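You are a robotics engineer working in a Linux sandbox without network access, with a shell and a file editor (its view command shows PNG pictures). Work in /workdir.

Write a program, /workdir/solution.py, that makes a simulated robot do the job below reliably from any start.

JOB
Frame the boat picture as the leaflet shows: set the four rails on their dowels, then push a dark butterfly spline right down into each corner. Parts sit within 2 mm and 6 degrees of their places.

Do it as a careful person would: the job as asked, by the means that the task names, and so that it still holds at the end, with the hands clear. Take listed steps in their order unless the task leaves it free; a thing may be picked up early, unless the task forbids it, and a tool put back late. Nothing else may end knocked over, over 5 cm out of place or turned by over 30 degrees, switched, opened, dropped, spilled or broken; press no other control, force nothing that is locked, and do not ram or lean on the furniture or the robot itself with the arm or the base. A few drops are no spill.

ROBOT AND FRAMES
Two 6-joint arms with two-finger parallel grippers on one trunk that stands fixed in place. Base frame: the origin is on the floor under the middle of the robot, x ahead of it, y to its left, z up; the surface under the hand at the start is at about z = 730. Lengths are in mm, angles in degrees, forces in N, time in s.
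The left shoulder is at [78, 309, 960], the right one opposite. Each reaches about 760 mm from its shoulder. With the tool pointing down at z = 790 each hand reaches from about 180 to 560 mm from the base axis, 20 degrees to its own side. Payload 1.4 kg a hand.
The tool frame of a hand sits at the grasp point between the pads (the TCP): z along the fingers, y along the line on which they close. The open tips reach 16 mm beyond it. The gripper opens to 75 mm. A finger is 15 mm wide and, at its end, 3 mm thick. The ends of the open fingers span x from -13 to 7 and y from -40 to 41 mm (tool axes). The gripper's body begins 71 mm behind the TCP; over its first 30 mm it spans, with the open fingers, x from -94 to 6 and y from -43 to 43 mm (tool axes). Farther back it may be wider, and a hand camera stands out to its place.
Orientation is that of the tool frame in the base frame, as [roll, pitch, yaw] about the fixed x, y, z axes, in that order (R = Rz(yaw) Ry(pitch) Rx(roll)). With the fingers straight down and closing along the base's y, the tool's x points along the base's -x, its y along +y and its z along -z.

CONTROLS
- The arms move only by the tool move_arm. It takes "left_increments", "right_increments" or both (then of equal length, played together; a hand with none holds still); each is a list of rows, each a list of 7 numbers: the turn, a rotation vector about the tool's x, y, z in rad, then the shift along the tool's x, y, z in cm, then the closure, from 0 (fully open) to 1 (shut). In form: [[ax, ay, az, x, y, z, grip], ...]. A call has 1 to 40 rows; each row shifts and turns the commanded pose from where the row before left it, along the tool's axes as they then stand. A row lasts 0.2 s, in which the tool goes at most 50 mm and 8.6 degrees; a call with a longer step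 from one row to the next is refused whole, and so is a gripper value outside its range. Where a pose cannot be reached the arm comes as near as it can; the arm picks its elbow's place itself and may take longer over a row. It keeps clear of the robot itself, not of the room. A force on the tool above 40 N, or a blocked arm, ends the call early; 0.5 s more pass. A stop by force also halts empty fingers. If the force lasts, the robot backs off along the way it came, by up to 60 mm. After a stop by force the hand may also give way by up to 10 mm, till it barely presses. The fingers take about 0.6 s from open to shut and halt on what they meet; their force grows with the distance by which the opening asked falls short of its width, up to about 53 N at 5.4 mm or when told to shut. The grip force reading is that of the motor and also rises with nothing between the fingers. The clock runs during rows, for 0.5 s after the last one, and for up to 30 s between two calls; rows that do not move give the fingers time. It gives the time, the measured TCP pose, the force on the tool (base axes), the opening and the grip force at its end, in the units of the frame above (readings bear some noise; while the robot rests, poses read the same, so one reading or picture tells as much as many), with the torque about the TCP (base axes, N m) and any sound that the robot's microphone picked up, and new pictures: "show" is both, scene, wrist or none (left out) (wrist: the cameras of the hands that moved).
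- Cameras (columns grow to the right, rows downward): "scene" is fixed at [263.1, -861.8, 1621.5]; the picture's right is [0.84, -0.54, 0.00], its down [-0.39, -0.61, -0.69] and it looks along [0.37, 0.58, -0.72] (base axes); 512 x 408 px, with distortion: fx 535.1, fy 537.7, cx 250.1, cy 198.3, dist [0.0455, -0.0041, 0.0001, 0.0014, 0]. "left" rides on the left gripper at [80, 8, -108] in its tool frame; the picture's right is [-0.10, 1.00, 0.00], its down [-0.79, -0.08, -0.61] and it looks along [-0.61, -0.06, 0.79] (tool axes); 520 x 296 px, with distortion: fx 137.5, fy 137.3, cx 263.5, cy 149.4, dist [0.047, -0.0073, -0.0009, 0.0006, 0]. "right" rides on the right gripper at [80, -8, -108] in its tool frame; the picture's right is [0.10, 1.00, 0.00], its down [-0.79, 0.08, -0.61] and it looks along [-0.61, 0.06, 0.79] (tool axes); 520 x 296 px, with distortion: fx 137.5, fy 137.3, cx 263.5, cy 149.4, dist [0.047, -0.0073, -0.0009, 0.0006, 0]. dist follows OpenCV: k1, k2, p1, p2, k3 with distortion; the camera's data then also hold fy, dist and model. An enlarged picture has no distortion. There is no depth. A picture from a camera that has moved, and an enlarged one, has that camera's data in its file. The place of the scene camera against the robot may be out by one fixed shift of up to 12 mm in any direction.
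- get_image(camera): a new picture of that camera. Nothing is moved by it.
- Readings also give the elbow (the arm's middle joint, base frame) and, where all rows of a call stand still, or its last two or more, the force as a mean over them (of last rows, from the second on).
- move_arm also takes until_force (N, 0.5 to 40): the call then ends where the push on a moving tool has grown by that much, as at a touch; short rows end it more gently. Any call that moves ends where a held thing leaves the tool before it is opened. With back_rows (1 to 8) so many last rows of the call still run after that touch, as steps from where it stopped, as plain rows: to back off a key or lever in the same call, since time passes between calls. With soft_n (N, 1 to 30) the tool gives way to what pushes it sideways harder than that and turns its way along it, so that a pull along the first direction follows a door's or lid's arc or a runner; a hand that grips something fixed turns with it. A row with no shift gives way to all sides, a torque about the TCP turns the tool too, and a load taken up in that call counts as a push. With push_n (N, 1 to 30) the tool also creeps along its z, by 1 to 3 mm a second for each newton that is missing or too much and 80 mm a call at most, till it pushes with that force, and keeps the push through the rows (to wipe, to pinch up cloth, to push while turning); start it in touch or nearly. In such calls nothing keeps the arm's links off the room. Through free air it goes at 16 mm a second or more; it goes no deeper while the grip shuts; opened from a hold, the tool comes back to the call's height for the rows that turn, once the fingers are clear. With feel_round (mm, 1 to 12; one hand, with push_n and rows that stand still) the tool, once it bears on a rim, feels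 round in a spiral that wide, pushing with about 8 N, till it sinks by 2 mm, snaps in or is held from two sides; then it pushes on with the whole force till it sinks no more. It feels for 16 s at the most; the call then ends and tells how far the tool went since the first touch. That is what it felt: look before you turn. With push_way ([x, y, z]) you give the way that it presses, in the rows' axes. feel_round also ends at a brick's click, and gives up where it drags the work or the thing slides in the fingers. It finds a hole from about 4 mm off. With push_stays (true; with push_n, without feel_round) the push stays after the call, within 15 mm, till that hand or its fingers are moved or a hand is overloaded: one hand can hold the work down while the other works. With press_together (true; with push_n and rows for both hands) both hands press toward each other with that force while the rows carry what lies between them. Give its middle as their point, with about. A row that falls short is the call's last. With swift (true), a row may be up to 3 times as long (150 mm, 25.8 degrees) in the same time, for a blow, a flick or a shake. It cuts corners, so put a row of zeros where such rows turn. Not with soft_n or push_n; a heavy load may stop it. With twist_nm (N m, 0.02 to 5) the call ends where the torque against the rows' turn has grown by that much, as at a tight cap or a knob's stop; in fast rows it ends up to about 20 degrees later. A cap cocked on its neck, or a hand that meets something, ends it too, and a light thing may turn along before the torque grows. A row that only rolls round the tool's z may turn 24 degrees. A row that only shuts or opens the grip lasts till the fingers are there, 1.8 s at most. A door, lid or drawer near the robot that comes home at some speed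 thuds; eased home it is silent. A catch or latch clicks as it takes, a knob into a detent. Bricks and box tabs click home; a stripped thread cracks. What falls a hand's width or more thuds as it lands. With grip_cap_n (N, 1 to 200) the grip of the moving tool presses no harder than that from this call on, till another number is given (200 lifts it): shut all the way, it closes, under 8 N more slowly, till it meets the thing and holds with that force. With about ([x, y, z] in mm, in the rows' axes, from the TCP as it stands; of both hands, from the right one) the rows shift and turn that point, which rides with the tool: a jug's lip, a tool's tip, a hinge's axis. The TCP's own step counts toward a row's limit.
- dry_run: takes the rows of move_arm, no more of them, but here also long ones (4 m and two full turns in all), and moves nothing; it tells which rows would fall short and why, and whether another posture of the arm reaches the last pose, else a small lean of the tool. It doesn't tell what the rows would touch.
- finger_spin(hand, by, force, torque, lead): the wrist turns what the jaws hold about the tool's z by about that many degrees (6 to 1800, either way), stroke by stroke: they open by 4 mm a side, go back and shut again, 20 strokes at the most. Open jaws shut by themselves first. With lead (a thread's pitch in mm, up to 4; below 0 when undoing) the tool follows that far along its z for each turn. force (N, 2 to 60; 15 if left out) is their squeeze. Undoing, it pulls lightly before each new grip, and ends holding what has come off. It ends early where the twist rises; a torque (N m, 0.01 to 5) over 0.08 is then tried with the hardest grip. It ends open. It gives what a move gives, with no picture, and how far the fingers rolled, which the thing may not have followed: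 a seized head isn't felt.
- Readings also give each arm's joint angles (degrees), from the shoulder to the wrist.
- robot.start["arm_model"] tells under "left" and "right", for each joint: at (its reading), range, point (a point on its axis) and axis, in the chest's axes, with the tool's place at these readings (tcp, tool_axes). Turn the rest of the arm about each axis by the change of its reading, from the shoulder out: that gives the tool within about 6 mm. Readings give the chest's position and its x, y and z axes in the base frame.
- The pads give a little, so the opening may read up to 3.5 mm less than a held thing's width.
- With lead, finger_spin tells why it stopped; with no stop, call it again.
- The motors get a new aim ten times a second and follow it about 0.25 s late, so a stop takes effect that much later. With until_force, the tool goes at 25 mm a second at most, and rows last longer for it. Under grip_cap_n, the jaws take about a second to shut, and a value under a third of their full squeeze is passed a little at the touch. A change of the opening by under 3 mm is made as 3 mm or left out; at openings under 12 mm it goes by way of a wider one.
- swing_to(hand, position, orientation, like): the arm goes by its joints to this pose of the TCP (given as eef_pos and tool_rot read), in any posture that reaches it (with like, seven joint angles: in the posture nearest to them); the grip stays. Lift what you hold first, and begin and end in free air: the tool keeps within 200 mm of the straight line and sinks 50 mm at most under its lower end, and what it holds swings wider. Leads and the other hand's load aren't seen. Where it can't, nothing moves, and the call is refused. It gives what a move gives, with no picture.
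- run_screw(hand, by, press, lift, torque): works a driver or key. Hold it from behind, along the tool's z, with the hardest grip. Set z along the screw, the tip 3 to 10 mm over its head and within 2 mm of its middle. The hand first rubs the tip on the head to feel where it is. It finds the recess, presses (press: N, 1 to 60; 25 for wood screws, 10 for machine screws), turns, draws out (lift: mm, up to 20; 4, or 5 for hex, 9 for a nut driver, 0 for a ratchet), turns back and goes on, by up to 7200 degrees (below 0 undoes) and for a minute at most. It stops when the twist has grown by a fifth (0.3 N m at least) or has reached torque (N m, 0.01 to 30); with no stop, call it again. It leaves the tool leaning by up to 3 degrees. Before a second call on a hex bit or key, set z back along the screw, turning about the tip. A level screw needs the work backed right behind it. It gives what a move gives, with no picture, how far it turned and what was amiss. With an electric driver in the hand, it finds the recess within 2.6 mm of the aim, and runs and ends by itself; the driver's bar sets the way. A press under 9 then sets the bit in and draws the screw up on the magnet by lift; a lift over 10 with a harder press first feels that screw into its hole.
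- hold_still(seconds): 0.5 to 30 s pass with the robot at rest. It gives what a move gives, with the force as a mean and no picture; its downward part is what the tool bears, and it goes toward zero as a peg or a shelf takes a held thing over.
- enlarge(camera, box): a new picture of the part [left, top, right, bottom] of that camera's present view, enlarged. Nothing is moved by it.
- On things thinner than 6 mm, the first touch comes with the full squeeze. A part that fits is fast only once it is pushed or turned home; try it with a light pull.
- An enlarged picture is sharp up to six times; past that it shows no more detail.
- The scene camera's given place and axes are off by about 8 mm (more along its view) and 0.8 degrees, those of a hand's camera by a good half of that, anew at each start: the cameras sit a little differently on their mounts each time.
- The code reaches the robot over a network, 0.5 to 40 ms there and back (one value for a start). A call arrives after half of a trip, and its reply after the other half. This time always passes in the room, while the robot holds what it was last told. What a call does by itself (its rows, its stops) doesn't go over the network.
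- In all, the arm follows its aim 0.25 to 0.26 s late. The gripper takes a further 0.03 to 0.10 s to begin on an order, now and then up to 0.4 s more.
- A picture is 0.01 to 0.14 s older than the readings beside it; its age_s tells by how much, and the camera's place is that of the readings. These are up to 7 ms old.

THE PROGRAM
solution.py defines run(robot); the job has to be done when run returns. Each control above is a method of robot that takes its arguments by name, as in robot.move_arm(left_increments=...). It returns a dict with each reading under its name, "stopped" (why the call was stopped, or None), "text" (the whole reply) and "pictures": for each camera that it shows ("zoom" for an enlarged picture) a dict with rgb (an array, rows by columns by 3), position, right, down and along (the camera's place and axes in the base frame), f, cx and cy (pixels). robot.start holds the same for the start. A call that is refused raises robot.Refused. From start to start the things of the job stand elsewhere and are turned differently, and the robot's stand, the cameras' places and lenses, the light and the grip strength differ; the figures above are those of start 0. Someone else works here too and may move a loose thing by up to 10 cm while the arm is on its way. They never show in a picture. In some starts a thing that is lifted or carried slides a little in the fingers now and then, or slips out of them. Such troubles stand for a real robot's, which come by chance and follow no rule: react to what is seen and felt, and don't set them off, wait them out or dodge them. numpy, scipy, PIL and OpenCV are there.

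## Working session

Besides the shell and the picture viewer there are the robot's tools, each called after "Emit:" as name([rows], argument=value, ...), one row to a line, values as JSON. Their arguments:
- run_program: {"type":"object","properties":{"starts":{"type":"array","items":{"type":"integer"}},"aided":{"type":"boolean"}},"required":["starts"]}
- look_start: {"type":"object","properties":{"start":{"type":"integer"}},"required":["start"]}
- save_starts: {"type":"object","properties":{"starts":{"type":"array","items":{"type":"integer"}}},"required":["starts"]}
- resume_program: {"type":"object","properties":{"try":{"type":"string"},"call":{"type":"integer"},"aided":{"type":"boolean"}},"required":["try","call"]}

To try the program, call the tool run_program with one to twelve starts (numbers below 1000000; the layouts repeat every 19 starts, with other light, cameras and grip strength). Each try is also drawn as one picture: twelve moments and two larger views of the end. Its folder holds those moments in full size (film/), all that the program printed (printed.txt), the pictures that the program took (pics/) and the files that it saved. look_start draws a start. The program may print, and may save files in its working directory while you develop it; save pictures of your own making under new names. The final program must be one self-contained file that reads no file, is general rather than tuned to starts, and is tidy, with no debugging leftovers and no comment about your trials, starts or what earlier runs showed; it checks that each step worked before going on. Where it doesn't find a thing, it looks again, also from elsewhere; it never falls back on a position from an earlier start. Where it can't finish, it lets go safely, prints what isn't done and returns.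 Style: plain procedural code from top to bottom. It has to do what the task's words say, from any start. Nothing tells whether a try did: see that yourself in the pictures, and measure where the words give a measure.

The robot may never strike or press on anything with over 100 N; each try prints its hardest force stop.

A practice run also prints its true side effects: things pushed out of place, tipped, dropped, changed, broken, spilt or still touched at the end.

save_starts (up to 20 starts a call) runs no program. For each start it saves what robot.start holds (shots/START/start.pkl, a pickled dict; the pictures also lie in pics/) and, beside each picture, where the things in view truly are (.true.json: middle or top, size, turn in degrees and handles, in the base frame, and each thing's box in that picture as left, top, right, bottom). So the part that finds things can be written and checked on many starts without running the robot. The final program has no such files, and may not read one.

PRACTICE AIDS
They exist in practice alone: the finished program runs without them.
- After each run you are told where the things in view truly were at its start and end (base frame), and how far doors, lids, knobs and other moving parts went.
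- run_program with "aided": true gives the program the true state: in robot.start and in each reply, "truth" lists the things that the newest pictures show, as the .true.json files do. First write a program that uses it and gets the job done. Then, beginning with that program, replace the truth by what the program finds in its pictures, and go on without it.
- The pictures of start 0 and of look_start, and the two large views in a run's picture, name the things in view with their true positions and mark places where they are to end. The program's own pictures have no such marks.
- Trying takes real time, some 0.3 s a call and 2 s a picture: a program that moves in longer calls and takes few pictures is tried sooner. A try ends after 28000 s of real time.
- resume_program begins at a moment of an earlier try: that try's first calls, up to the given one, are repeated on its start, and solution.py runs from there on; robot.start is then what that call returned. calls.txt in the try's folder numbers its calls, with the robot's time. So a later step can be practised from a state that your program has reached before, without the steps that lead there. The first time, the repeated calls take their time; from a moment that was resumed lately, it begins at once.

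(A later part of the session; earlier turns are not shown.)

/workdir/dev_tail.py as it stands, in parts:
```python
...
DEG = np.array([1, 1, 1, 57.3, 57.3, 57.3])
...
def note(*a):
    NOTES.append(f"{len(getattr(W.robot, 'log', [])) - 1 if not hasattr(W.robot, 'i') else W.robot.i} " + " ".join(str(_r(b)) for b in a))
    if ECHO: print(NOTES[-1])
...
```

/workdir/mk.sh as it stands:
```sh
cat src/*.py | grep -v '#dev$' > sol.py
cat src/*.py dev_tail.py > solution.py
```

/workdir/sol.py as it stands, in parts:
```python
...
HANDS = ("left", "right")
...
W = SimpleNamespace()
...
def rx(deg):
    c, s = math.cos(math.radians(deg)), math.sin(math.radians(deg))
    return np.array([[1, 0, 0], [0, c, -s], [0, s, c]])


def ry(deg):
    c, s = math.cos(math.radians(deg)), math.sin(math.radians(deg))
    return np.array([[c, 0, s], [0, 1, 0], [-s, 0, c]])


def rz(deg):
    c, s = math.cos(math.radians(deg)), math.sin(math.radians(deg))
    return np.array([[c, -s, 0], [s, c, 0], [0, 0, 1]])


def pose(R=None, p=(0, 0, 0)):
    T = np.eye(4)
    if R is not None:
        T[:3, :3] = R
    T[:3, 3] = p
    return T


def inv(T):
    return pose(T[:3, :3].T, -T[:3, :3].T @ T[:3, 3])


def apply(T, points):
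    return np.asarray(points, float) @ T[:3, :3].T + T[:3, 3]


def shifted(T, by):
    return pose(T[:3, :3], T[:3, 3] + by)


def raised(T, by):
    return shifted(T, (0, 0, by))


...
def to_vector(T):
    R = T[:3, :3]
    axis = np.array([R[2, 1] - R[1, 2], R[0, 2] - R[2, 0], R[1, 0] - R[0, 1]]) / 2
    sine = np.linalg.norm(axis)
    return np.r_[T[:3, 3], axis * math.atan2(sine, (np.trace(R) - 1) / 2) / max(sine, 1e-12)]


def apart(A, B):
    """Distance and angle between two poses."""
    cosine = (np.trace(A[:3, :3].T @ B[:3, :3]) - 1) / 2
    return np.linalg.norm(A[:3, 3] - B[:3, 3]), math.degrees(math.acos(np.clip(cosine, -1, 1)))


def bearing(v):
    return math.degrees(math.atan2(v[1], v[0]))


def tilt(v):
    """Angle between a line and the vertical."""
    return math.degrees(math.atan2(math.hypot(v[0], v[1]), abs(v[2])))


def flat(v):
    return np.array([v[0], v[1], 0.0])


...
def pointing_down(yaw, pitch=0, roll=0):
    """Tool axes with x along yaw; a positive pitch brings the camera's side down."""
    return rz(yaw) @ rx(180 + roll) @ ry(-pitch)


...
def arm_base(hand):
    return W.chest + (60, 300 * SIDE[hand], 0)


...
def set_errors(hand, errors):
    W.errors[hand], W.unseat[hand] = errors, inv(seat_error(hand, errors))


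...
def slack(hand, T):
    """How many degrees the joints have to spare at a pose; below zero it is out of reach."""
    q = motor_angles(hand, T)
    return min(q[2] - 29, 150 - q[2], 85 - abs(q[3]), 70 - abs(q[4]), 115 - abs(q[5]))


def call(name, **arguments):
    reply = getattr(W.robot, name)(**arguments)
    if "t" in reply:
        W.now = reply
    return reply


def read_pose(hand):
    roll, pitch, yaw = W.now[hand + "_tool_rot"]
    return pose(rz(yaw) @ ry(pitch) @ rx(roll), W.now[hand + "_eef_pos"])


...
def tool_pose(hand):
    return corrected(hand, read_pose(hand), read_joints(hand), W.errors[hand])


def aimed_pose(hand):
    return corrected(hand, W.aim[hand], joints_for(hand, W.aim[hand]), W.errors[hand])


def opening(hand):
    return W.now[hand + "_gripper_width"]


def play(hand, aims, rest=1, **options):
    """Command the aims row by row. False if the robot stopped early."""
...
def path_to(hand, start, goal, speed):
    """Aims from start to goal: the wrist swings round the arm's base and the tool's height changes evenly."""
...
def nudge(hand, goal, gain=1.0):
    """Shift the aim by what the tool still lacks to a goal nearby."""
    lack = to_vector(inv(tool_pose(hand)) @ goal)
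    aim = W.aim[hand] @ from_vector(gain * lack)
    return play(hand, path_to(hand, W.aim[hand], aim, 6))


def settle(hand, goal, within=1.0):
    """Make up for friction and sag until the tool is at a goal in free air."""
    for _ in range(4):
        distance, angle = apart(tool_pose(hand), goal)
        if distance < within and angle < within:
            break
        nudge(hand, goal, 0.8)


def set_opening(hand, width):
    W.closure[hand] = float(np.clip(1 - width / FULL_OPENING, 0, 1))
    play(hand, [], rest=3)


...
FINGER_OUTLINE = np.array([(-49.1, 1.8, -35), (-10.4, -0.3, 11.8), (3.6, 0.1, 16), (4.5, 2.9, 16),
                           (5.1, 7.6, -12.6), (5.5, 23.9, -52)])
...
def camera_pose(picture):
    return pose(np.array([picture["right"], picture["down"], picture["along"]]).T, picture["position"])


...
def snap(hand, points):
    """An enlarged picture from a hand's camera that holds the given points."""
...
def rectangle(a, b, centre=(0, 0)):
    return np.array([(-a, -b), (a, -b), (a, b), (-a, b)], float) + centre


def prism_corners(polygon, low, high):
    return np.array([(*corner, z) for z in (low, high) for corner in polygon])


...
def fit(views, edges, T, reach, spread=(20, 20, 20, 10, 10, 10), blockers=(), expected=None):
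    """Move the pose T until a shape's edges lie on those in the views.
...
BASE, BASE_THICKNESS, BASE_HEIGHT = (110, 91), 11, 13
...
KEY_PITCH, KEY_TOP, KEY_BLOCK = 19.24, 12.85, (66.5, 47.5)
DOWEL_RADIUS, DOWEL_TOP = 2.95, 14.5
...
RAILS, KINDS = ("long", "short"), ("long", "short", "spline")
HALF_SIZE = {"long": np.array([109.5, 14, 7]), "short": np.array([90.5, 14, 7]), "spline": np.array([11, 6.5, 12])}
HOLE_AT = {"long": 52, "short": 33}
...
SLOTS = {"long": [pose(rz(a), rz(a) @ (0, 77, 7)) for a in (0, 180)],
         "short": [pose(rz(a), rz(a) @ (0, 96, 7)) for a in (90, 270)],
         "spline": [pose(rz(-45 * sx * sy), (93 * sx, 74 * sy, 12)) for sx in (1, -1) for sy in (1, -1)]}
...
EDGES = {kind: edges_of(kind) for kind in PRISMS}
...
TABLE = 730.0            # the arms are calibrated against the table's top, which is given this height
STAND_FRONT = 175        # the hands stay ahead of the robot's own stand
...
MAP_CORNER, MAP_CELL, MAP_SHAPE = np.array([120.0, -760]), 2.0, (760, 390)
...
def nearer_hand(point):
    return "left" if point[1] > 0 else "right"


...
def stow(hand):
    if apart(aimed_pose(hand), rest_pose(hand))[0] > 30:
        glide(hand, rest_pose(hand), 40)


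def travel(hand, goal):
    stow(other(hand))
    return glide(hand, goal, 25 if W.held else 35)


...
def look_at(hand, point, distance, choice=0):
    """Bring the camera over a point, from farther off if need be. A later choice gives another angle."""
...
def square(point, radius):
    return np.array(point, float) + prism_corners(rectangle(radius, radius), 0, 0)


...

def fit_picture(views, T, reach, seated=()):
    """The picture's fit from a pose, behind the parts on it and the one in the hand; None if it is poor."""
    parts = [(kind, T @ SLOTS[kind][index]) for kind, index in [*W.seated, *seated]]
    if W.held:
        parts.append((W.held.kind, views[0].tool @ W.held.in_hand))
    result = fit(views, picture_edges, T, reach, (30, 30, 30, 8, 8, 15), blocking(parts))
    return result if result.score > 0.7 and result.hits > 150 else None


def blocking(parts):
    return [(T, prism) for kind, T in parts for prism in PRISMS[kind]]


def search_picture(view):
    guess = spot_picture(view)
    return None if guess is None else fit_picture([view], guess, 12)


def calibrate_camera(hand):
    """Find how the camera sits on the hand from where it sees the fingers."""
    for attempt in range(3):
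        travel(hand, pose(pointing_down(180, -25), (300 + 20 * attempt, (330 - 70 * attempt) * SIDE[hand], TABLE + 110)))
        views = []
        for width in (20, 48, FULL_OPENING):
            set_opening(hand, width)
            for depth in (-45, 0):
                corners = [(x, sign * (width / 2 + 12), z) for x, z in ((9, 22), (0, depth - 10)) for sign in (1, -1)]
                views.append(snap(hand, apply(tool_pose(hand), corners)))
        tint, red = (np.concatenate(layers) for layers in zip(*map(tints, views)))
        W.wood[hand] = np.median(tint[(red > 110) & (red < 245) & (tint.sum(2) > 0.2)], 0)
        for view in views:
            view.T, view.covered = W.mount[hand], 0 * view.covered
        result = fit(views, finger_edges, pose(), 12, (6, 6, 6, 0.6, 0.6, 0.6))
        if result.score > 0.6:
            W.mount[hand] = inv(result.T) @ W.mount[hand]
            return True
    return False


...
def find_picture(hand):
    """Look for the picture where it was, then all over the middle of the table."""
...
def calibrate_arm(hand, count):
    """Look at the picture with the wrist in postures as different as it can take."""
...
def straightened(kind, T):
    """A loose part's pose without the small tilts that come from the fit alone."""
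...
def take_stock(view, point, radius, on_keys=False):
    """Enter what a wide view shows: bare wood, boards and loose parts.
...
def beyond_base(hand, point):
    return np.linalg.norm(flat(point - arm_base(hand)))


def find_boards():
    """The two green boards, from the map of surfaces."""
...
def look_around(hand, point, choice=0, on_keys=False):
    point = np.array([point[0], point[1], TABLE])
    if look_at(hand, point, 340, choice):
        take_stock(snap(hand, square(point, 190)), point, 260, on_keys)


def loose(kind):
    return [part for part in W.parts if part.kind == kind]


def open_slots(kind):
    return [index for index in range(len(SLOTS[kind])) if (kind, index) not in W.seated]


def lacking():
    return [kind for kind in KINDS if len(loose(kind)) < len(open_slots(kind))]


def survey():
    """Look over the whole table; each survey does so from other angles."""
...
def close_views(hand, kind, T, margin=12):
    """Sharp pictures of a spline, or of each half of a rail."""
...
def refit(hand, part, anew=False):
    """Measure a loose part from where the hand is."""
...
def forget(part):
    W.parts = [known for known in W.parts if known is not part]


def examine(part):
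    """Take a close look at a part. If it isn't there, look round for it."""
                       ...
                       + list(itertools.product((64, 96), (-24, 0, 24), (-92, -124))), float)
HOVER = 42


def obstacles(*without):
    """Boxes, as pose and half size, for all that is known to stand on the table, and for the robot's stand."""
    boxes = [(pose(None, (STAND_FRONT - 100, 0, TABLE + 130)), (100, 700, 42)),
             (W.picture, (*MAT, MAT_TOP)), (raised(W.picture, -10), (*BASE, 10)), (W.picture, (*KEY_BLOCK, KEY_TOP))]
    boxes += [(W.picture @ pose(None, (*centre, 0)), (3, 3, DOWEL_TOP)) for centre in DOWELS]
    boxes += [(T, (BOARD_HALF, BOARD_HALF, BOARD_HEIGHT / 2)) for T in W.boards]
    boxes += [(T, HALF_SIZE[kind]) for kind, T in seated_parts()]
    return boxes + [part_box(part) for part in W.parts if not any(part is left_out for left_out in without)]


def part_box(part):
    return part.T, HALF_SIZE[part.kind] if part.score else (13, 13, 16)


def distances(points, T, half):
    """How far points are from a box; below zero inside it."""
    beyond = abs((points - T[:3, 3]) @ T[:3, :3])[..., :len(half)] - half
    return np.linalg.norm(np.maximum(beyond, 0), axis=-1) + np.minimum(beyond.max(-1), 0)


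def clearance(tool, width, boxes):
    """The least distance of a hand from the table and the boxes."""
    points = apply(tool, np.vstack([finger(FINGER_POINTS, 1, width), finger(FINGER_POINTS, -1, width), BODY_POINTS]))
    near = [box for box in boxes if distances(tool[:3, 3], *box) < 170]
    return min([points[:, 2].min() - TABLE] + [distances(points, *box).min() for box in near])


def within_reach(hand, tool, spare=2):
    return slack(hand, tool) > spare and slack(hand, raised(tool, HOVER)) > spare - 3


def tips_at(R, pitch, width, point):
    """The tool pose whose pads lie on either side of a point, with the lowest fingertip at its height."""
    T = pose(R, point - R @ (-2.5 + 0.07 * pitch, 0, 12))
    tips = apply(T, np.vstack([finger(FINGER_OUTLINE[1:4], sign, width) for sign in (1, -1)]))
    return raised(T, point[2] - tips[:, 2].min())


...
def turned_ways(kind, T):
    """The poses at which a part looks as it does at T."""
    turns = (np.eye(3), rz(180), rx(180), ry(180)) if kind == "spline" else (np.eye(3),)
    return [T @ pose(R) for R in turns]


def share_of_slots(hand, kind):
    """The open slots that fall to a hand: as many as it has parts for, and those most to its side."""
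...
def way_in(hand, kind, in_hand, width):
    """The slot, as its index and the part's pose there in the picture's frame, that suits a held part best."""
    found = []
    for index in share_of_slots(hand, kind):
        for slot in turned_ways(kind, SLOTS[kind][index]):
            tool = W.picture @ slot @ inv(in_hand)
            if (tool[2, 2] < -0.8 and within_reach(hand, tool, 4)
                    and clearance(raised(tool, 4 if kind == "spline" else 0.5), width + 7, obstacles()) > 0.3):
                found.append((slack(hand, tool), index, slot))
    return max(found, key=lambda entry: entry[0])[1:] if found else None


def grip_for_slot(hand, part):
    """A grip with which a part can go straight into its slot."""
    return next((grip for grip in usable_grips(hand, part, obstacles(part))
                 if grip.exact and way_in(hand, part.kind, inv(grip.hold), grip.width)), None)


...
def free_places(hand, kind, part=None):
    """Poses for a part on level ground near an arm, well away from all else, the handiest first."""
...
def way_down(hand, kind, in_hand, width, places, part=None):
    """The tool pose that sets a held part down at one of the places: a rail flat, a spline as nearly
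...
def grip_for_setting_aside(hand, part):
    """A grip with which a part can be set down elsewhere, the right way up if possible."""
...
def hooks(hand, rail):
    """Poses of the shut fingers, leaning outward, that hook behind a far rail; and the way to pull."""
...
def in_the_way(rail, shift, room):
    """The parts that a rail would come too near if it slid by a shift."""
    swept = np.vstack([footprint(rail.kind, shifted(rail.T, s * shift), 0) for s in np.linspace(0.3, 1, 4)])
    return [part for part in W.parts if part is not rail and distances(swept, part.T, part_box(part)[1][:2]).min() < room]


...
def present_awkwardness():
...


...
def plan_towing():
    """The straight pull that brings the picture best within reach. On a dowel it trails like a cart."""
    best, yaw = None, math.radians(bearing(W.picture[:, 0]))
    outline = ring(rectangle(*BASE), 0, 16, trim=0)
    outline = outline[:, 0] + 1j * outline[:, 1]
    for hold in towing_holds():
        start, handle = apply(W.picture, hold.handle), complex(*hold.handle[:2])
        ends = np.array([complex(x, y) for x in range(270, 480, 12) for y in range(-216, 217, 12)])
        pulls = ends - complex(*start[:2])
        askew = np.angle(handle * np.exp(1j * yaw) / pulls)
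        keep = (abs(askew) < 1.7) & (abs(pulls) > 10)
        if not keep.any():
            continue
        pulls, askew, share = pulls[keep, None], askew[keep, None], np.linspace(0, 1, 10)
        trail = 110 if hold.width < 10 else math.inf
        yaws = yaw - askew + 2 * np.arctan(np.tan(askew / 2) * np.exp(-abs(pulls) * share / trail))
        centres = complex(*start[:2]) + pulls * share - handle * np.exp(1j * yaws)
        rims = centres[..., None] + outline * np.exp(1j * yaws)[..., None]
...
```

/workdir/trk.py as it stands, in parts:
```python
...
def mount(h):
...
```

View /workdir/v/a.png

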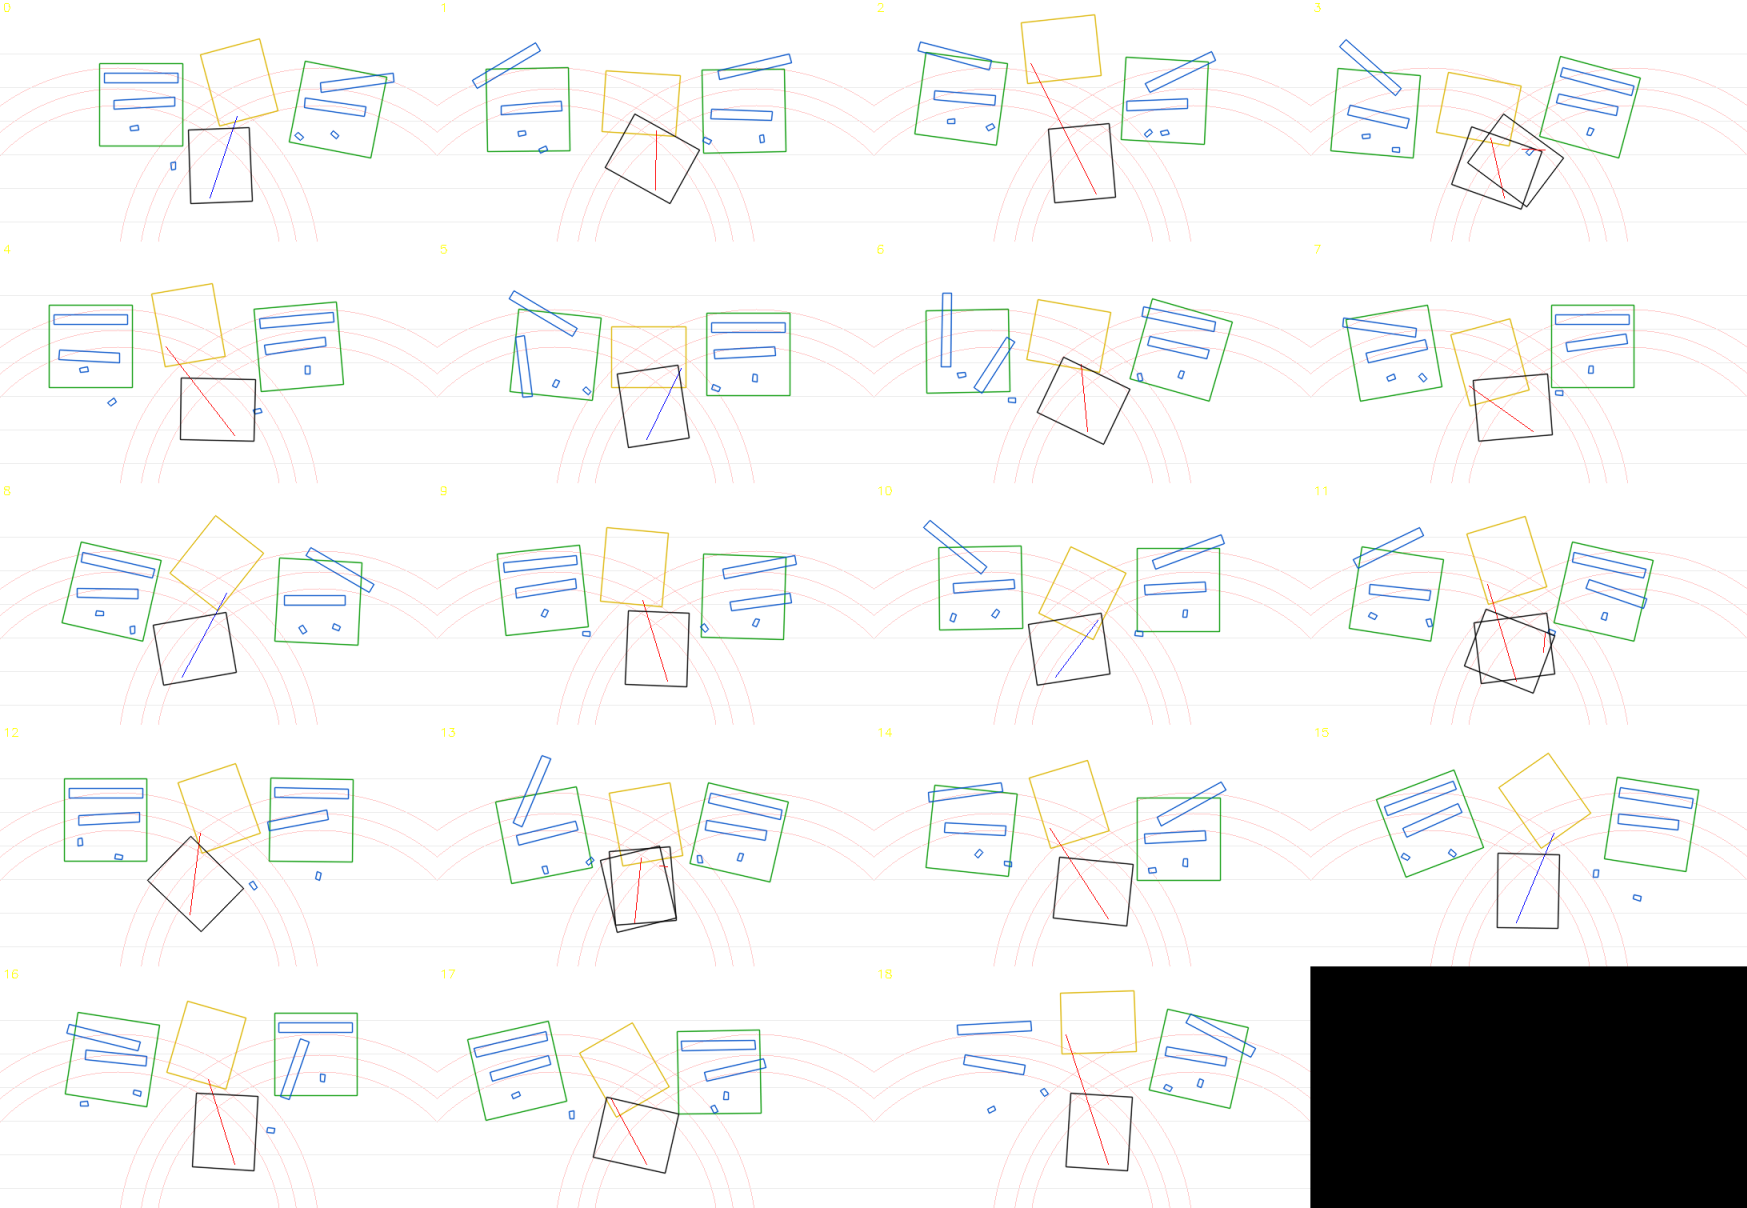

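```bash
cd /workdir; python - <<'EOF'
def sub(f,a,b):
    s=open(f).read(); assert a in s,(f,a); open(f,'w').write(s.replace(a,b))
sub('src/b_arm.py','''    """Make up for friction and sag until the tool is at a goal in free air."""
    for _ in range(4):
        distance, angle = apart(tool_pose(hand), goal)
        if distance < within and angle < within:
            break
        nudge(hand, goal, 0.8)
''','''    """Make up for friction and sag until the tool is at a goal. False if something is in its way."""
    before = math.inf
    for _ in range(5):
        distance, angle = apart(tool_pose(hand), goal)
        note("      settle", (tool_pose(hand) - goal)[:3, 3], angle, (aimed_pose(hand) - goal)[:3, 3], W.now[hand + "_contact_force"])  #dev
        if distance < within and angle < within:
            break
        if distance > max(5, 0.8 * before) or not nudge(hand, goal, 0.9):
            return False
        before = distance
    return True


def lift(hand, by, speed=8):
    return play(hand, path_to(hand, W.aim[hand], raised(W.aim[hand], by), speed))


def slide(hand, shift):
    """Drag what the fingers have along the table, then ease off the pull."""
    start, aim = tool_pose(hand)[:3, 3], W.aim[hand]
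    for _ in range(int(np.linalg.norm(shift) / 22) + 3):
        lack = start + shift - tool_pose(hand)[:3, 3]
        note("      slide", lack, apart(tool_pose(hand), aim)[1], W.now[hand + "_contact_force"], opening(hand))  #dev
        step = flat(lack) * min(1, 22 / max(np.linalg.norm(lack), 1)) + (0, 0, 0.6 * lack[2])
        if np.linalg.norm(lack) < 4:
            break
        if not play(hand, path_to(hand, W.aim[hand], shifted(W.aim[hand], step), 8), rest=0):
            return
    eased = shifted(aim, flat(tool_pose(hand)[:3, 3] - start) + (0, 0, (W.aim[hand] - aim)[2, 3]))
    play(hand, path_to(hand, W.aim[hand], eased, 8))
''')
sub('src/g_plan.py','''    """The slot, as its index and the part's pose there in the picture's frame, that suits a held part best."""
    found = []
    for index in share_of_slots(hand, kind):
        for slot in turned_ways(kind, SLOTS[kind][index]):
            tool = W.picture @ slot @ inv(in_hand)
            if (tool[2, 2] < -0.8 and within_reach(hand, tool, 4)
                    and clearance(raised(tool, 4 if kind == "spline" else 0.5), width + 7, obstacles()) > 0.3):
                found.append((slack(hand, tool), index, slot))
''','''    """The index of the slot that suits a held part best, and the part's pose in the hand as it goes in."""
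    found = []
    for index, turned in itertools.product(share_of_slots(hand, kind), turned_ways(kind, in_hand)):
        tool = W.picture @ SLOTS[kind][index] @ inv(turned)
        if (tool[2, 2] < -0.8 and within_reach(hand, tool, 4)
                and clearance(raised(tool, 7 if kind == "spline" else 1), width + 7, obstacles()) > 0.3):
            found.append((slack(hand, tool), index, turned))
''')
sub('src/g_plan.py','''        askew = np.angle(handle * np.exp(1j * yaw) / pulls)''','''        askew = np.angle(handle * np.exp(1j * yaw) * pulls.conj())''')
sub('src/e_look.py','''(30, 30, 30, 8, 8, 15), blocking(parts))''','''(30, 30, 30, lean, lean, 15), blocking(parts))''')
sub('src/e_look.py','''def fit_picture(views, T, reach, seated=()):''','''def fit_picture(views, T, reach, lean=0.3, seated=()):''')
sub('src/e_look.py','''fit_picture([view], guess, 12)''','''fit_picture([view], guess, 12, lean=8)''')
sub('src/e_look.py','''def calibrate_camera(hand):''','''def see_picture(hand):
    """Update the picture's pose from where the hand is. False if it isn't in sight."""
    view = snap(hand, apply(W.picture, prism_corners(rectangle(*np.add(BASE, 8)), 0, KEY_TOP)))
    result = fit_picture([view], W.picture, 7)
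    if result is None or result.score < 0.85:
        result = max(filter(None, (result, search_picture(view))), key=lambda result: result.score, default=None)
    if result is not None:
        W.picture = pose(rz(bearing(result.T[:, 0])), result.T[:3, 3])
    return result is not None


def calibrate_camera(hand):''')
EOF
cat > src/h_do.py <<'EOF'
# ---------------------------------------------------------------- handling

def grasp(hand, goal, width):
    """Lower the open fingers round a thing and shut them. True if they hold something of its width."""
    if not (settle(hand, raised(goal, 17), 1.5) and settle(hand, goal, 1)):
        return False
    set_opening(hand, 0)
    note("  shut", opening(hand), width, (tool_pose(hand) - goal)[:3, 3], W.now[hand + "_contact_force"])  #dev
    return width - 6 < opening(hand) < width + 4


def let_go(hand, width):
    set_opening(hand, width)
    W.held = None
    lift(hand, HOVER)


def tow_picture():
    """Pull the picture some way toward where both arms can work on it."""
    plan = plan_towing()
    if plan is None:
        return find_picture(nearer_hand(W.picture[:3, 3]))
    note("tow", plan.hand, plan.pitch, plan.cost, plan.pull, plan.handle, len(plan.struck), str(plan.end))  #dev
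    if plan.struck:
        return examine(plan.struck[0]) and clear_away(plan.struck[0])
    hand, before = plan.hand, W.picture
    set_opening(hand, plan.width + 14)
    if travel(hand, raised(W.picture @ plan.hold, HOVER)) and see_picture(hand) and apart(W.picture, before)[0] < 15:
        goal = W.picture @ plan.hold
        pull = plan.pull * min(1, (150 - 2 * plan.pitch) / np.linalg.norm(plan.pull))
        while np.linalg.norm(pull) > 10 and clearance(shifted(goal, pull), plan.width, [STAND]) < 0:
            pull *= 0.9
        if grasp(hand, goal, plan.width):
            slide(hand, pull)
            W.picture = shifted(W.picture, flat((tool_pose(hand) - goal)[:3, 3]))
            W.place += 1
        let_go(hand, plan.width + 14)
    found = find_picture(hand)
    look_around(hand, W.picture[:3, 3] - (110, 0, 0))
    return found


def measure_grip(views):
    """Fit the held part, which may have slid in the fingers. False if it isn't seen."""
    held, tool = W.held, views[0].tool
    rail = held.kind in RAILS
    best = fit(views, EDGES[held.kind], tool @ held.in_hand, 2.5 if rail else 1.5, (9, 9, 9, 2, 5, 5))
    first = best.score  #dev
    slides = (0, -7, 7, -14, 14) if rail else (0, -3, 3)
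    for along, down, turn in itertools.product(slides, (0, 4), (0, -10, 10, -22, 22)):
        if best.score > 0.85:
            break
        guess = tool @ pose(ry(turn), (along, 0, down)) @ held.in_hand
        best = max(best, fit(views, EDGES[held.kind], guess, 4 if rail else 2), key=lambda result: result.score)
    note("    in hand", first, best.score, best.hits, to_vector(inv(held.in_hand) @ inv(tool) @ best.T) * DEG)  #dev
    if best.score > 0.65:
        held.in_hand = inv(tool) @ best.T
    return best.score > 0.65


def holding(hand):
    if W.held and opening(hand) < 4:
        note("LOST")  #dev
        W.held = None
    return W.held is not None


def held_views(hand, margin):
    return close_views(hand, W.held.kind, tool_pose(hand) @ W.held.in_hand, margin)


def pick_up(hand, part, grip):
    """Take a loose part with a grip and lift it. True if it is in the hand."""
    note("pick", hand, part.kind, part.T[:3, 3], grip.cost, grip.opening, to_vector(pose(rx(180)) @ grip.hold) * DEG)  #dev
    set_opening(hand, grip.opening)
    planned = part.T
    if not (travel(hand, raised(part.T @ grip.hold, HOVER)) and refit(hand, part)):
        return False
    goal = pose(rz(bearing((part.T @ grip.hold)[:, 1]) - bearing((planned @ grip.hold)[:, 1])) @ planned[:3, :3],
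                part.T[:3, 3]) @ grip.hold
    if apart(part.T, planned)[0] > 12 or slack(hand, goal) < -3:
        return False
    if not grasp(hand, goal, grip.width):
        let_go(hand, grip.opening)
        return False
    forget(part)
    in_hand = inv(tool_pose(hand)) @ part.T
    W.held = SimpleNamespace(kind=part.kind, in_hand=shifted(in_hand, (0, -in_hand[1, 3], 0)), width=grip.width,
                             origin=goal, tries=part.tries)
    lift(hand, HOVER + 10)
    if holding(hand):
        measure_grip(held_views(hand, 10))
    return holding(hand)


def set_down(hand):
    """Put the held part down on a free place, or else back where it was."""
    held, goal = W.held, W.held.origin
    for _ in range(3):
        way = way_down(hand, held.kind, held.in_hand, held.width, free_places(hand, held.kind))
        if way is None:
            break
        goal = way[0]
        if apart(aimed_pose(hand), raised(goal, HOVER))[0] < 15:
            break
        travel(hand, raised(goal, HOVER))
        if not holding(hand):
            return False
        point = (goal @ held.in_hand)[:3, 3]
        measure_grip(held_views(hand, 10))
        take_stock(snap(hand, square(point, 130)), point, 130)
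    note("set down", (goal @ held.in_hand)[:3, 3], way and way[1])  #dev
    travel(hand, raised(goal, HOVER))
    if settle(hand, raised(goal, 10), 1.5) and settle(hand, raised(goal, 1), 1.5):
        lift(hand, -2.5)
    if not holding(hand):
        return False
    T = tool_pose(hand) @ held.in_hand
    W.parts.append(SimpleNamespace(kind=held.kind, T=straightened(held.kind, T), score=0.5, tries=held.tries))
    let_go(hand, held.width + 12)
    return True


def misplacement(kind, T, slot):
    """How far a part's holes, or the corners of its foot, are beside and above their places in a slot."""
    probes = np.array([(sign * HOLE_AT.get(kind, 10), 0, -HALF_SIZE[kind][2]) for sign in (1, -1)])
    off = apply(inv(slot) @ T, probes) - probes
    return np.linalg.norm(off[:, :2], axis=1).max(), off[:, 2].min(), off[:, 2].max()


def line_up(hand, slot):
    """Steer the held part by sight until it hangs just over its slot. Gives the slot's pose, or None."""
    kind, clear = W.held.kind, DOWEL_TOP + 2.5
    for step, height in enumerate([clear + 7, clear + 3] + [clear] * 8):
        if not (nudge(hand, raised(W.picture @ slot, height) @ inv(W.held.in_hand), 0.9) and holding(hand)):
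            return None
        views = held_views(hand, 26)
        result = measure_grip(views) and fit_picture(views, W.picture, 2.4)
        if not result:
            return None
        W.picture = pose(rz(bearing(result.T[:, 0])), apply(result.T, slot[:3, 3]) - rz(bearing(result.T[:, 0])) @ slot[:3, 3])
        beside, low, high = misplacement(kind, views[0].tool @ W.held.in_hand, W.picture @ slot)
        note("   line up", beside, low, high, to_vector(inv(W.picture @ slot) @ views[0].tool @ W.held.in_hand) * DEG)  #dev
        if beside < 0.5 + 0.07 * step and low < clear + 2:
            return W.picture @ slot
    return None


def lower_into(hand, target):
    """Let the lined-up part down into its slot. False if it stands on the rim instead."""
    def height():
        note("   lower", to_vector(inv(target) @ tool_pose(hand) @ W.held.in_hand) * DEG, (aimed_pose(hand) - tool_pose(hand))[:3, 3], W.now[hand + "_contact_force"])  #dev
        return (tool_pose(hand) @ W.held.in_hand - target)[2, 3]

    tips = apply(tool_pose(hand), FINGER_OUTLINE)[:, 2].min() - height() - W.picture[2, 3]
    end = max(DOWEL_TOP + 1.5 - tips, 0) if W.held.kind == "spline" else -0.5
    if not lift(hand, 8 - height(), 2) or height() > 12:
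        return False
    for _ in range(3):
        if height() > end + 1 and not lift(hand, end - height(), 2):
            return False
    return height() < end + 2.5


def put_in(hand):
    """Put the held part into a slot. Gives the slot's index, or None with the part perhaps still held."""
    kind = W.held.kind
    for _ in range(4):
        way = holding(hand) and way_in(hand, kind, W.held.in_hand, W.held.width)
        if not way:
            return None
        index, W.held.in_hand = way
        slot, before = SLOTS[kind][index], W.picture
        note("put in", kind, index)  #dev
        if not travel(hand, raised(W.picture @ slot, HOVER) @ inv(W.held.in_hand)):
            continue
        if not see_picture(hand):
            find_picture(hand)
            continue
        if not (holding(hand) and measure_grip(held_views(hand, 10))) or apart(W.picture, before)[0] > 20:
            continue
        target = line_up(hand, slot)
        if target is not None and lower_into(hand, target):
            let_go(hand, W.held.width + 7)
            return index
        lift(hand, HOVER - (tool_pose(hand)[2, 3] - W.picture[2, 3] - 20))
    return None


def inspect(hand, kind, index):
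    """Measure a part in its slot from where the hand is: its pose and its misplacement, or None."""
    slot = SLOTS[kind][index]
    rest = [(other_kind, SLOTS[other_kind][at]) for other_kind, at in W.seated - {(kind, index)}]
    views = close_views(hand, kind, W.picture @ slot, 22)
    picture = fit_picture(views, W.picture, 2.4, seated=[(kind, index)])
    if picture is None:
        return None
    blockers = blocking([(other_kind, picture.T @ T) for other_kind, T in rest])
    fits = []
    for height in (0, 3, 7, 14):
        if not any(result.score > 0.85 for result in fits):
            fits.append(fit(views, EDGES[kind], raised(picture.T @ slot, height), 2.4 if kind in RAILS else 1.5,
                            (9, 9, 9, 2, 5, 5), blockers))
    best = max(fits, key=lambda result: result.score)
    note("inspect", kind, index, best.score, best.hits, misplacement(kind, best.T, picture.T @ slot), to_vector(inv(picture.T @ slot) @ best.T) * DEG)  #dev
    return (best.T, *misplacement(kind, best.T, picture.T @ slot)) if best.score > 0.6 else None


def press(hand, point, force):
    """Push straight down on a point of a part, given in the picture's frame, with the shut fingertips."""
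    outward = bearing(apply(W.picture, point) - arm_base(hand))
    options = []
    for pitch, turn in itertools.product((-14, -7, 0, 8, 16), range(-105, 106, 15)):
        tool = tips_at(pointing_down(outward + 180 + turn, pitch), pitch, 0, apply(W.picture, point))
        if within_reach(hand, tool, 5) and clearance(tool, 0, [STAND]) > 0:
            options.append((pitch + 0.05 * apart(tool, aimed_pose(hand))[1], inv(W.picture) @ tool))
    if not options:
        return False
    hold = min(options, key=lambda entry: entry[0])[1]
    set_opening(hand, 0)
    if not (travel(hand, raised(W.picture @ hold, HOVER)) and see_picture(hand)):
        return False
    goal = W.picture @ hold
    if settle(hand, raised(goal, 12), 1.5) and settle(hand, raised(goal, 4), 1):
        aim = W.aim[hand]
        down = [float(v) for v in -aim[2, :3]]
        call("move_arm", **{hand + "_increments": [[0.0] * 6 + [1.0]] * 12}, push_n=force, push_way=down)
        note("  pressed", (tool_pose(hand) - goal)[:3, 3], apart(tool_pose(hand), goal)[1], W.now[hand + "_contact_force"], W.now["text"][:300])  #dev
        W.aim[hand] = read_pose(hand)
    lift(hand, HOVER)
    return True


def confirm(hand, kind, index):
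    """Check that a part sits right down in its slot, pressing it home if it stands proud.
    A part that doesn't is a loose one again."""
    slot, found = SLOTS[kind][index], None
    for attempt in range(4):
        if attempt:
            look_at(hand, apply(W.picture, slot[:3, 3]), 200, attempt - 1)
        found = inspect(hand, kind, index) if see_picture(hand) else None
        if found is None:
            continue
        _, beside, low, high = found
        pushed = kind in RAILS or (kind, index) in W.pushed
        if beside < 1.8 and high < 1.3 and pushed:
            W.seated.add((kind, index))
            return True
        if beside > 2.5 or low > 12.5 or attempt == 3:
            break
        press(hand, slot[:3, 3] + (0, 0, HALF_SIZE[kind][2] + max(low, 0)), 20)
        W.pushed.add((kind, index))
    W.seated.discard((kind, index))
    W.pushed.discard((kind, index))
    if found is not None:
        W.parts.append(SimpleNamespace(kind=kind, T=found[0], score=0.5, tries=0))
    else:
        look_around(hand, W.picture[:3, 3], on_keys=kind == "spline")
    return False


def rake(hand, rail):
    """Pull a rail that is beyond grasping toward the arm, after clearing its way."""
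    hook = hooks(hand, rail)
    if hook is None:
        return False
    tool, way = hook
    length = np.clip(beyond_base(hand, rail.T[:3, 3]) - 535, 30, 100)
    while length > 25 and in_the_way(rail, way * length, 19):
        length -= 4
    blockers = in_the_way(rail, way * length, 19)
    note("rake", rail.T[:3, 3], tilt(tool[:3, 2]), length, way, len(blockers))  #dev
    if blockers:
        return examine(blockers[0]) and clear_away(blockers[0])
    set_opening(hand, 0)
    planned = rail.T
    if not (travel(hand, raised(tool, HOVER)) and refit(hand, rail)) or apart(rail.T, planned)[0] > 10:
        return False
    goal = shifted(tool, (rail.T - planned)[:3, 3])
    if settle(hand, raised(goal, 16), 1.5) and settle(hand, goal, 1.2):
        slide(hand, way * (length + 8))
        play(hand, path_to(hand, W.aim[hand], shifted(W.aim[hand], -5 * way), 8))
    lift(hand, HOVER)
    forget(rail)
    look_around(hand, planned[:3, 3] + way * length)
    find_boards()
    return True


def clear_away(part):
    """Move a part to a free place near its arm, standing as it should."""
    hand = nearer_hand(part.T[:3, 3])
    grip = grip_for_setting_aside(hand, part)
    if grip is not None:
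        return pick_up(hand, part, grip) and set_down(hand)
    if part.kind in RAILS and beyond_base(hand, part.T[:3, 3]) > 540:
        return rake(hand, part)
    neighbours = [known for known in W.parts if known is not part and distances(part.T[:3, 3], *part_box(known)) < 60]
    for known in neighbours:
        grip = examine(known) and grip_for_setting_aside(hand, known)
        if grip:
            return pick_up(hand, known, grip) and set_down(hand)
    return False


def work_on(part):
    """Put a loose part in if it can go straight there; else bring it to where it can."""
    part.tries += 1
    if not examine(part):
        return
    hand = nearer_hand(part.T[:3, 3])
    grip = grip_for_slot(hand, part)
    if grip is None:
        clear_away(part)
    elif pick_up(hand, part, grip):
        index = put_in(hand)
        if index is not None:
            confirm(hand, part.kind, index)
        elif holding(hand):
            set_down(hand)


EOF
cat > src/z_run.py <<'EOF'
# ---------------------------------------------------------------- the job

def start_up(robot):
    W.__dict__.clear()
    W.robot, W.now = robot, robot.start
    W.chest = np.array(robot.start["chest position"], float)
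    W.picture, W.sightings, W.place, W.misfit = None, [], 0, 0
    W.parts, W.seated, W.pushed, W.held = [], set(), set(), None
    W.boards, W.mistakes, W.surveys, W.surface = [], [], 0, np.zeros(MAP_SHAPE, np.float32)
    W.errors, W.unseat, W.aim, W.closure, W.mount, W.wood = {}, {}, {}, {}, {}, {}
    for hand in HANDS:
        set_errors(hand, np.zeros(11))
        W.aim[hand], W.closure[hand] = read_pose(hand), 0.0
        W.mount[hand] = inv(read_pose(hand)) @ camera_pose(robot.start["pictures"][hand])


def calibrate():
    if not all(calibrate_camera(hand) for hand in HANDS):
        return False
    for hand in HANDS:
        if not find_picture(hand):
            return False
        calibrate_arm(hand, 6)
    return True


def assemble():
    """Work through the leaflet's order: long rails, short rails, splines."""
    survey()
    tows = 0
    for _ in range(STEPS):
        kind = next((kind for kind in KINDS if open_slots(kind)), None)
        if kind is None:
            return
        if lacking() and W.surveys < 2 or not loose(kind):
            if W.surveys > 7:
                return
            survey()
        elif present_awkwardness() > 15 + 3 * max(tows - 3, 0):
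            tows += 1
            tow_picture()
            if present_awkwardness() <= 15 + 3 * max(tows - 3, 0):
                for hand in HANDS:
                    if find_picture(hand):
                        calibrate_arm(hand, 3)
        else:
            work_on(min(loose(kind), key=lambda part: (part.tries // 4, -part.T[1, 3])))


STEPS = 14


def run(robot):
    start_up(robot)
    if calibrate():
        assemble()
    for hand in HANDS:
        stow(hand)
    print(sorted(W.seated))
EOF
python - <<'EOF'
def sub(f,a,b):
    s=open(f).read(); assert a in s,(f,a); open(f,'w').write(s.replace(a,b))
sub('/workdir/src/g_plan.py','''    boxes = [(pose(None, (STAND_FRONT - 100, 0, TABLE + 130)), (100, 700, 42)),
             (W.picture''','''    boxes = [STAND, (W.picture''')
sub('/workdir/src/g_plan.py','''HOVER = 42
''','''STAND = (pose(None, (STAND_FRONT - 100, 0, TABLE + 130)), (100, 700, 42))
HOVER = 42
''')
EOF
sh mk.sh; python -c "import solution"; python -m pyflakes sol.py 2>&1 | head
```

```text
python3.13: No module named pyflakes
```

Emit:
run_program(starts=[4])

```text
start 4: the program ran to its end; ended at 707 s after 445 calls; force stops 0; side effects: none; picture: runs/010_start4/film.png
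truly, at the start (base frame, mm): boat picture middle [611.0, 89.0, 744.0], turned 10.0 degrees; long rail middle [628.0, 380.0, 746.0], turned -90.0 degrees; short rail middle [519.0, 384.0, 746.0], turned -93.0 degrees; butterfly spline middle [478.0, 400.0, 751.0], turned -80.0 degrees; butterfly spline middle [382.0, 316.0, 742.0], turned -53.0 degrees; long rail middle [625.0, -233.0, 746.0], turned 95.0 degrees; short rail middle [550.0, -229.0, 746.0], turned 98.0 degrees; butterfly spline middle [355.0, -117.0, 742.0], turned -74.0 degrees; butterfly spline middle [478.0, -265.0, 751.0], turned 0.0 degrees; left rail board middle [548.0, 380.0, 734.0], turned -90.0 degrees; right rail board middle [546.0, -240.0, 734.0], turned -85.0 degrees
truly, at the end (base frame, mm): boat picture middle [378.0, 5.0, 744.0], turned 14.0 degrees; long rail middle [359.0, 80.0, 751.0], turned -165.0 degrees; short rail middle [519.0, 384.0, 746.0], turned -93.0 degrees; butterfly spline middle [478.0, 400.0, 751.0], turned -80.0 degrees; butterfly spline middle [382.0, 316.0, 742.0], turned -53.0 degrees; long rail middle [397.0, -70.0, 751.0], turned 14.0 degrees; short rail middle [550.0, -229.0, 746.0], turned 98.0 degrees; butterfly spline middle [345.0, -471.0, 742.0], turned 148.0 degrees; butterfly spline middle [478.0, -265.0, 751.0], turned 0.0 degrees; left rail board middle [548.0, 380.0, 734.0], turned -90.0 degrees; right rail board middle [546.0, -240.0, 734.0], turned -85.0 degrees
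[('long', 0)]
calls 446 cpu 70 t 707.1
```

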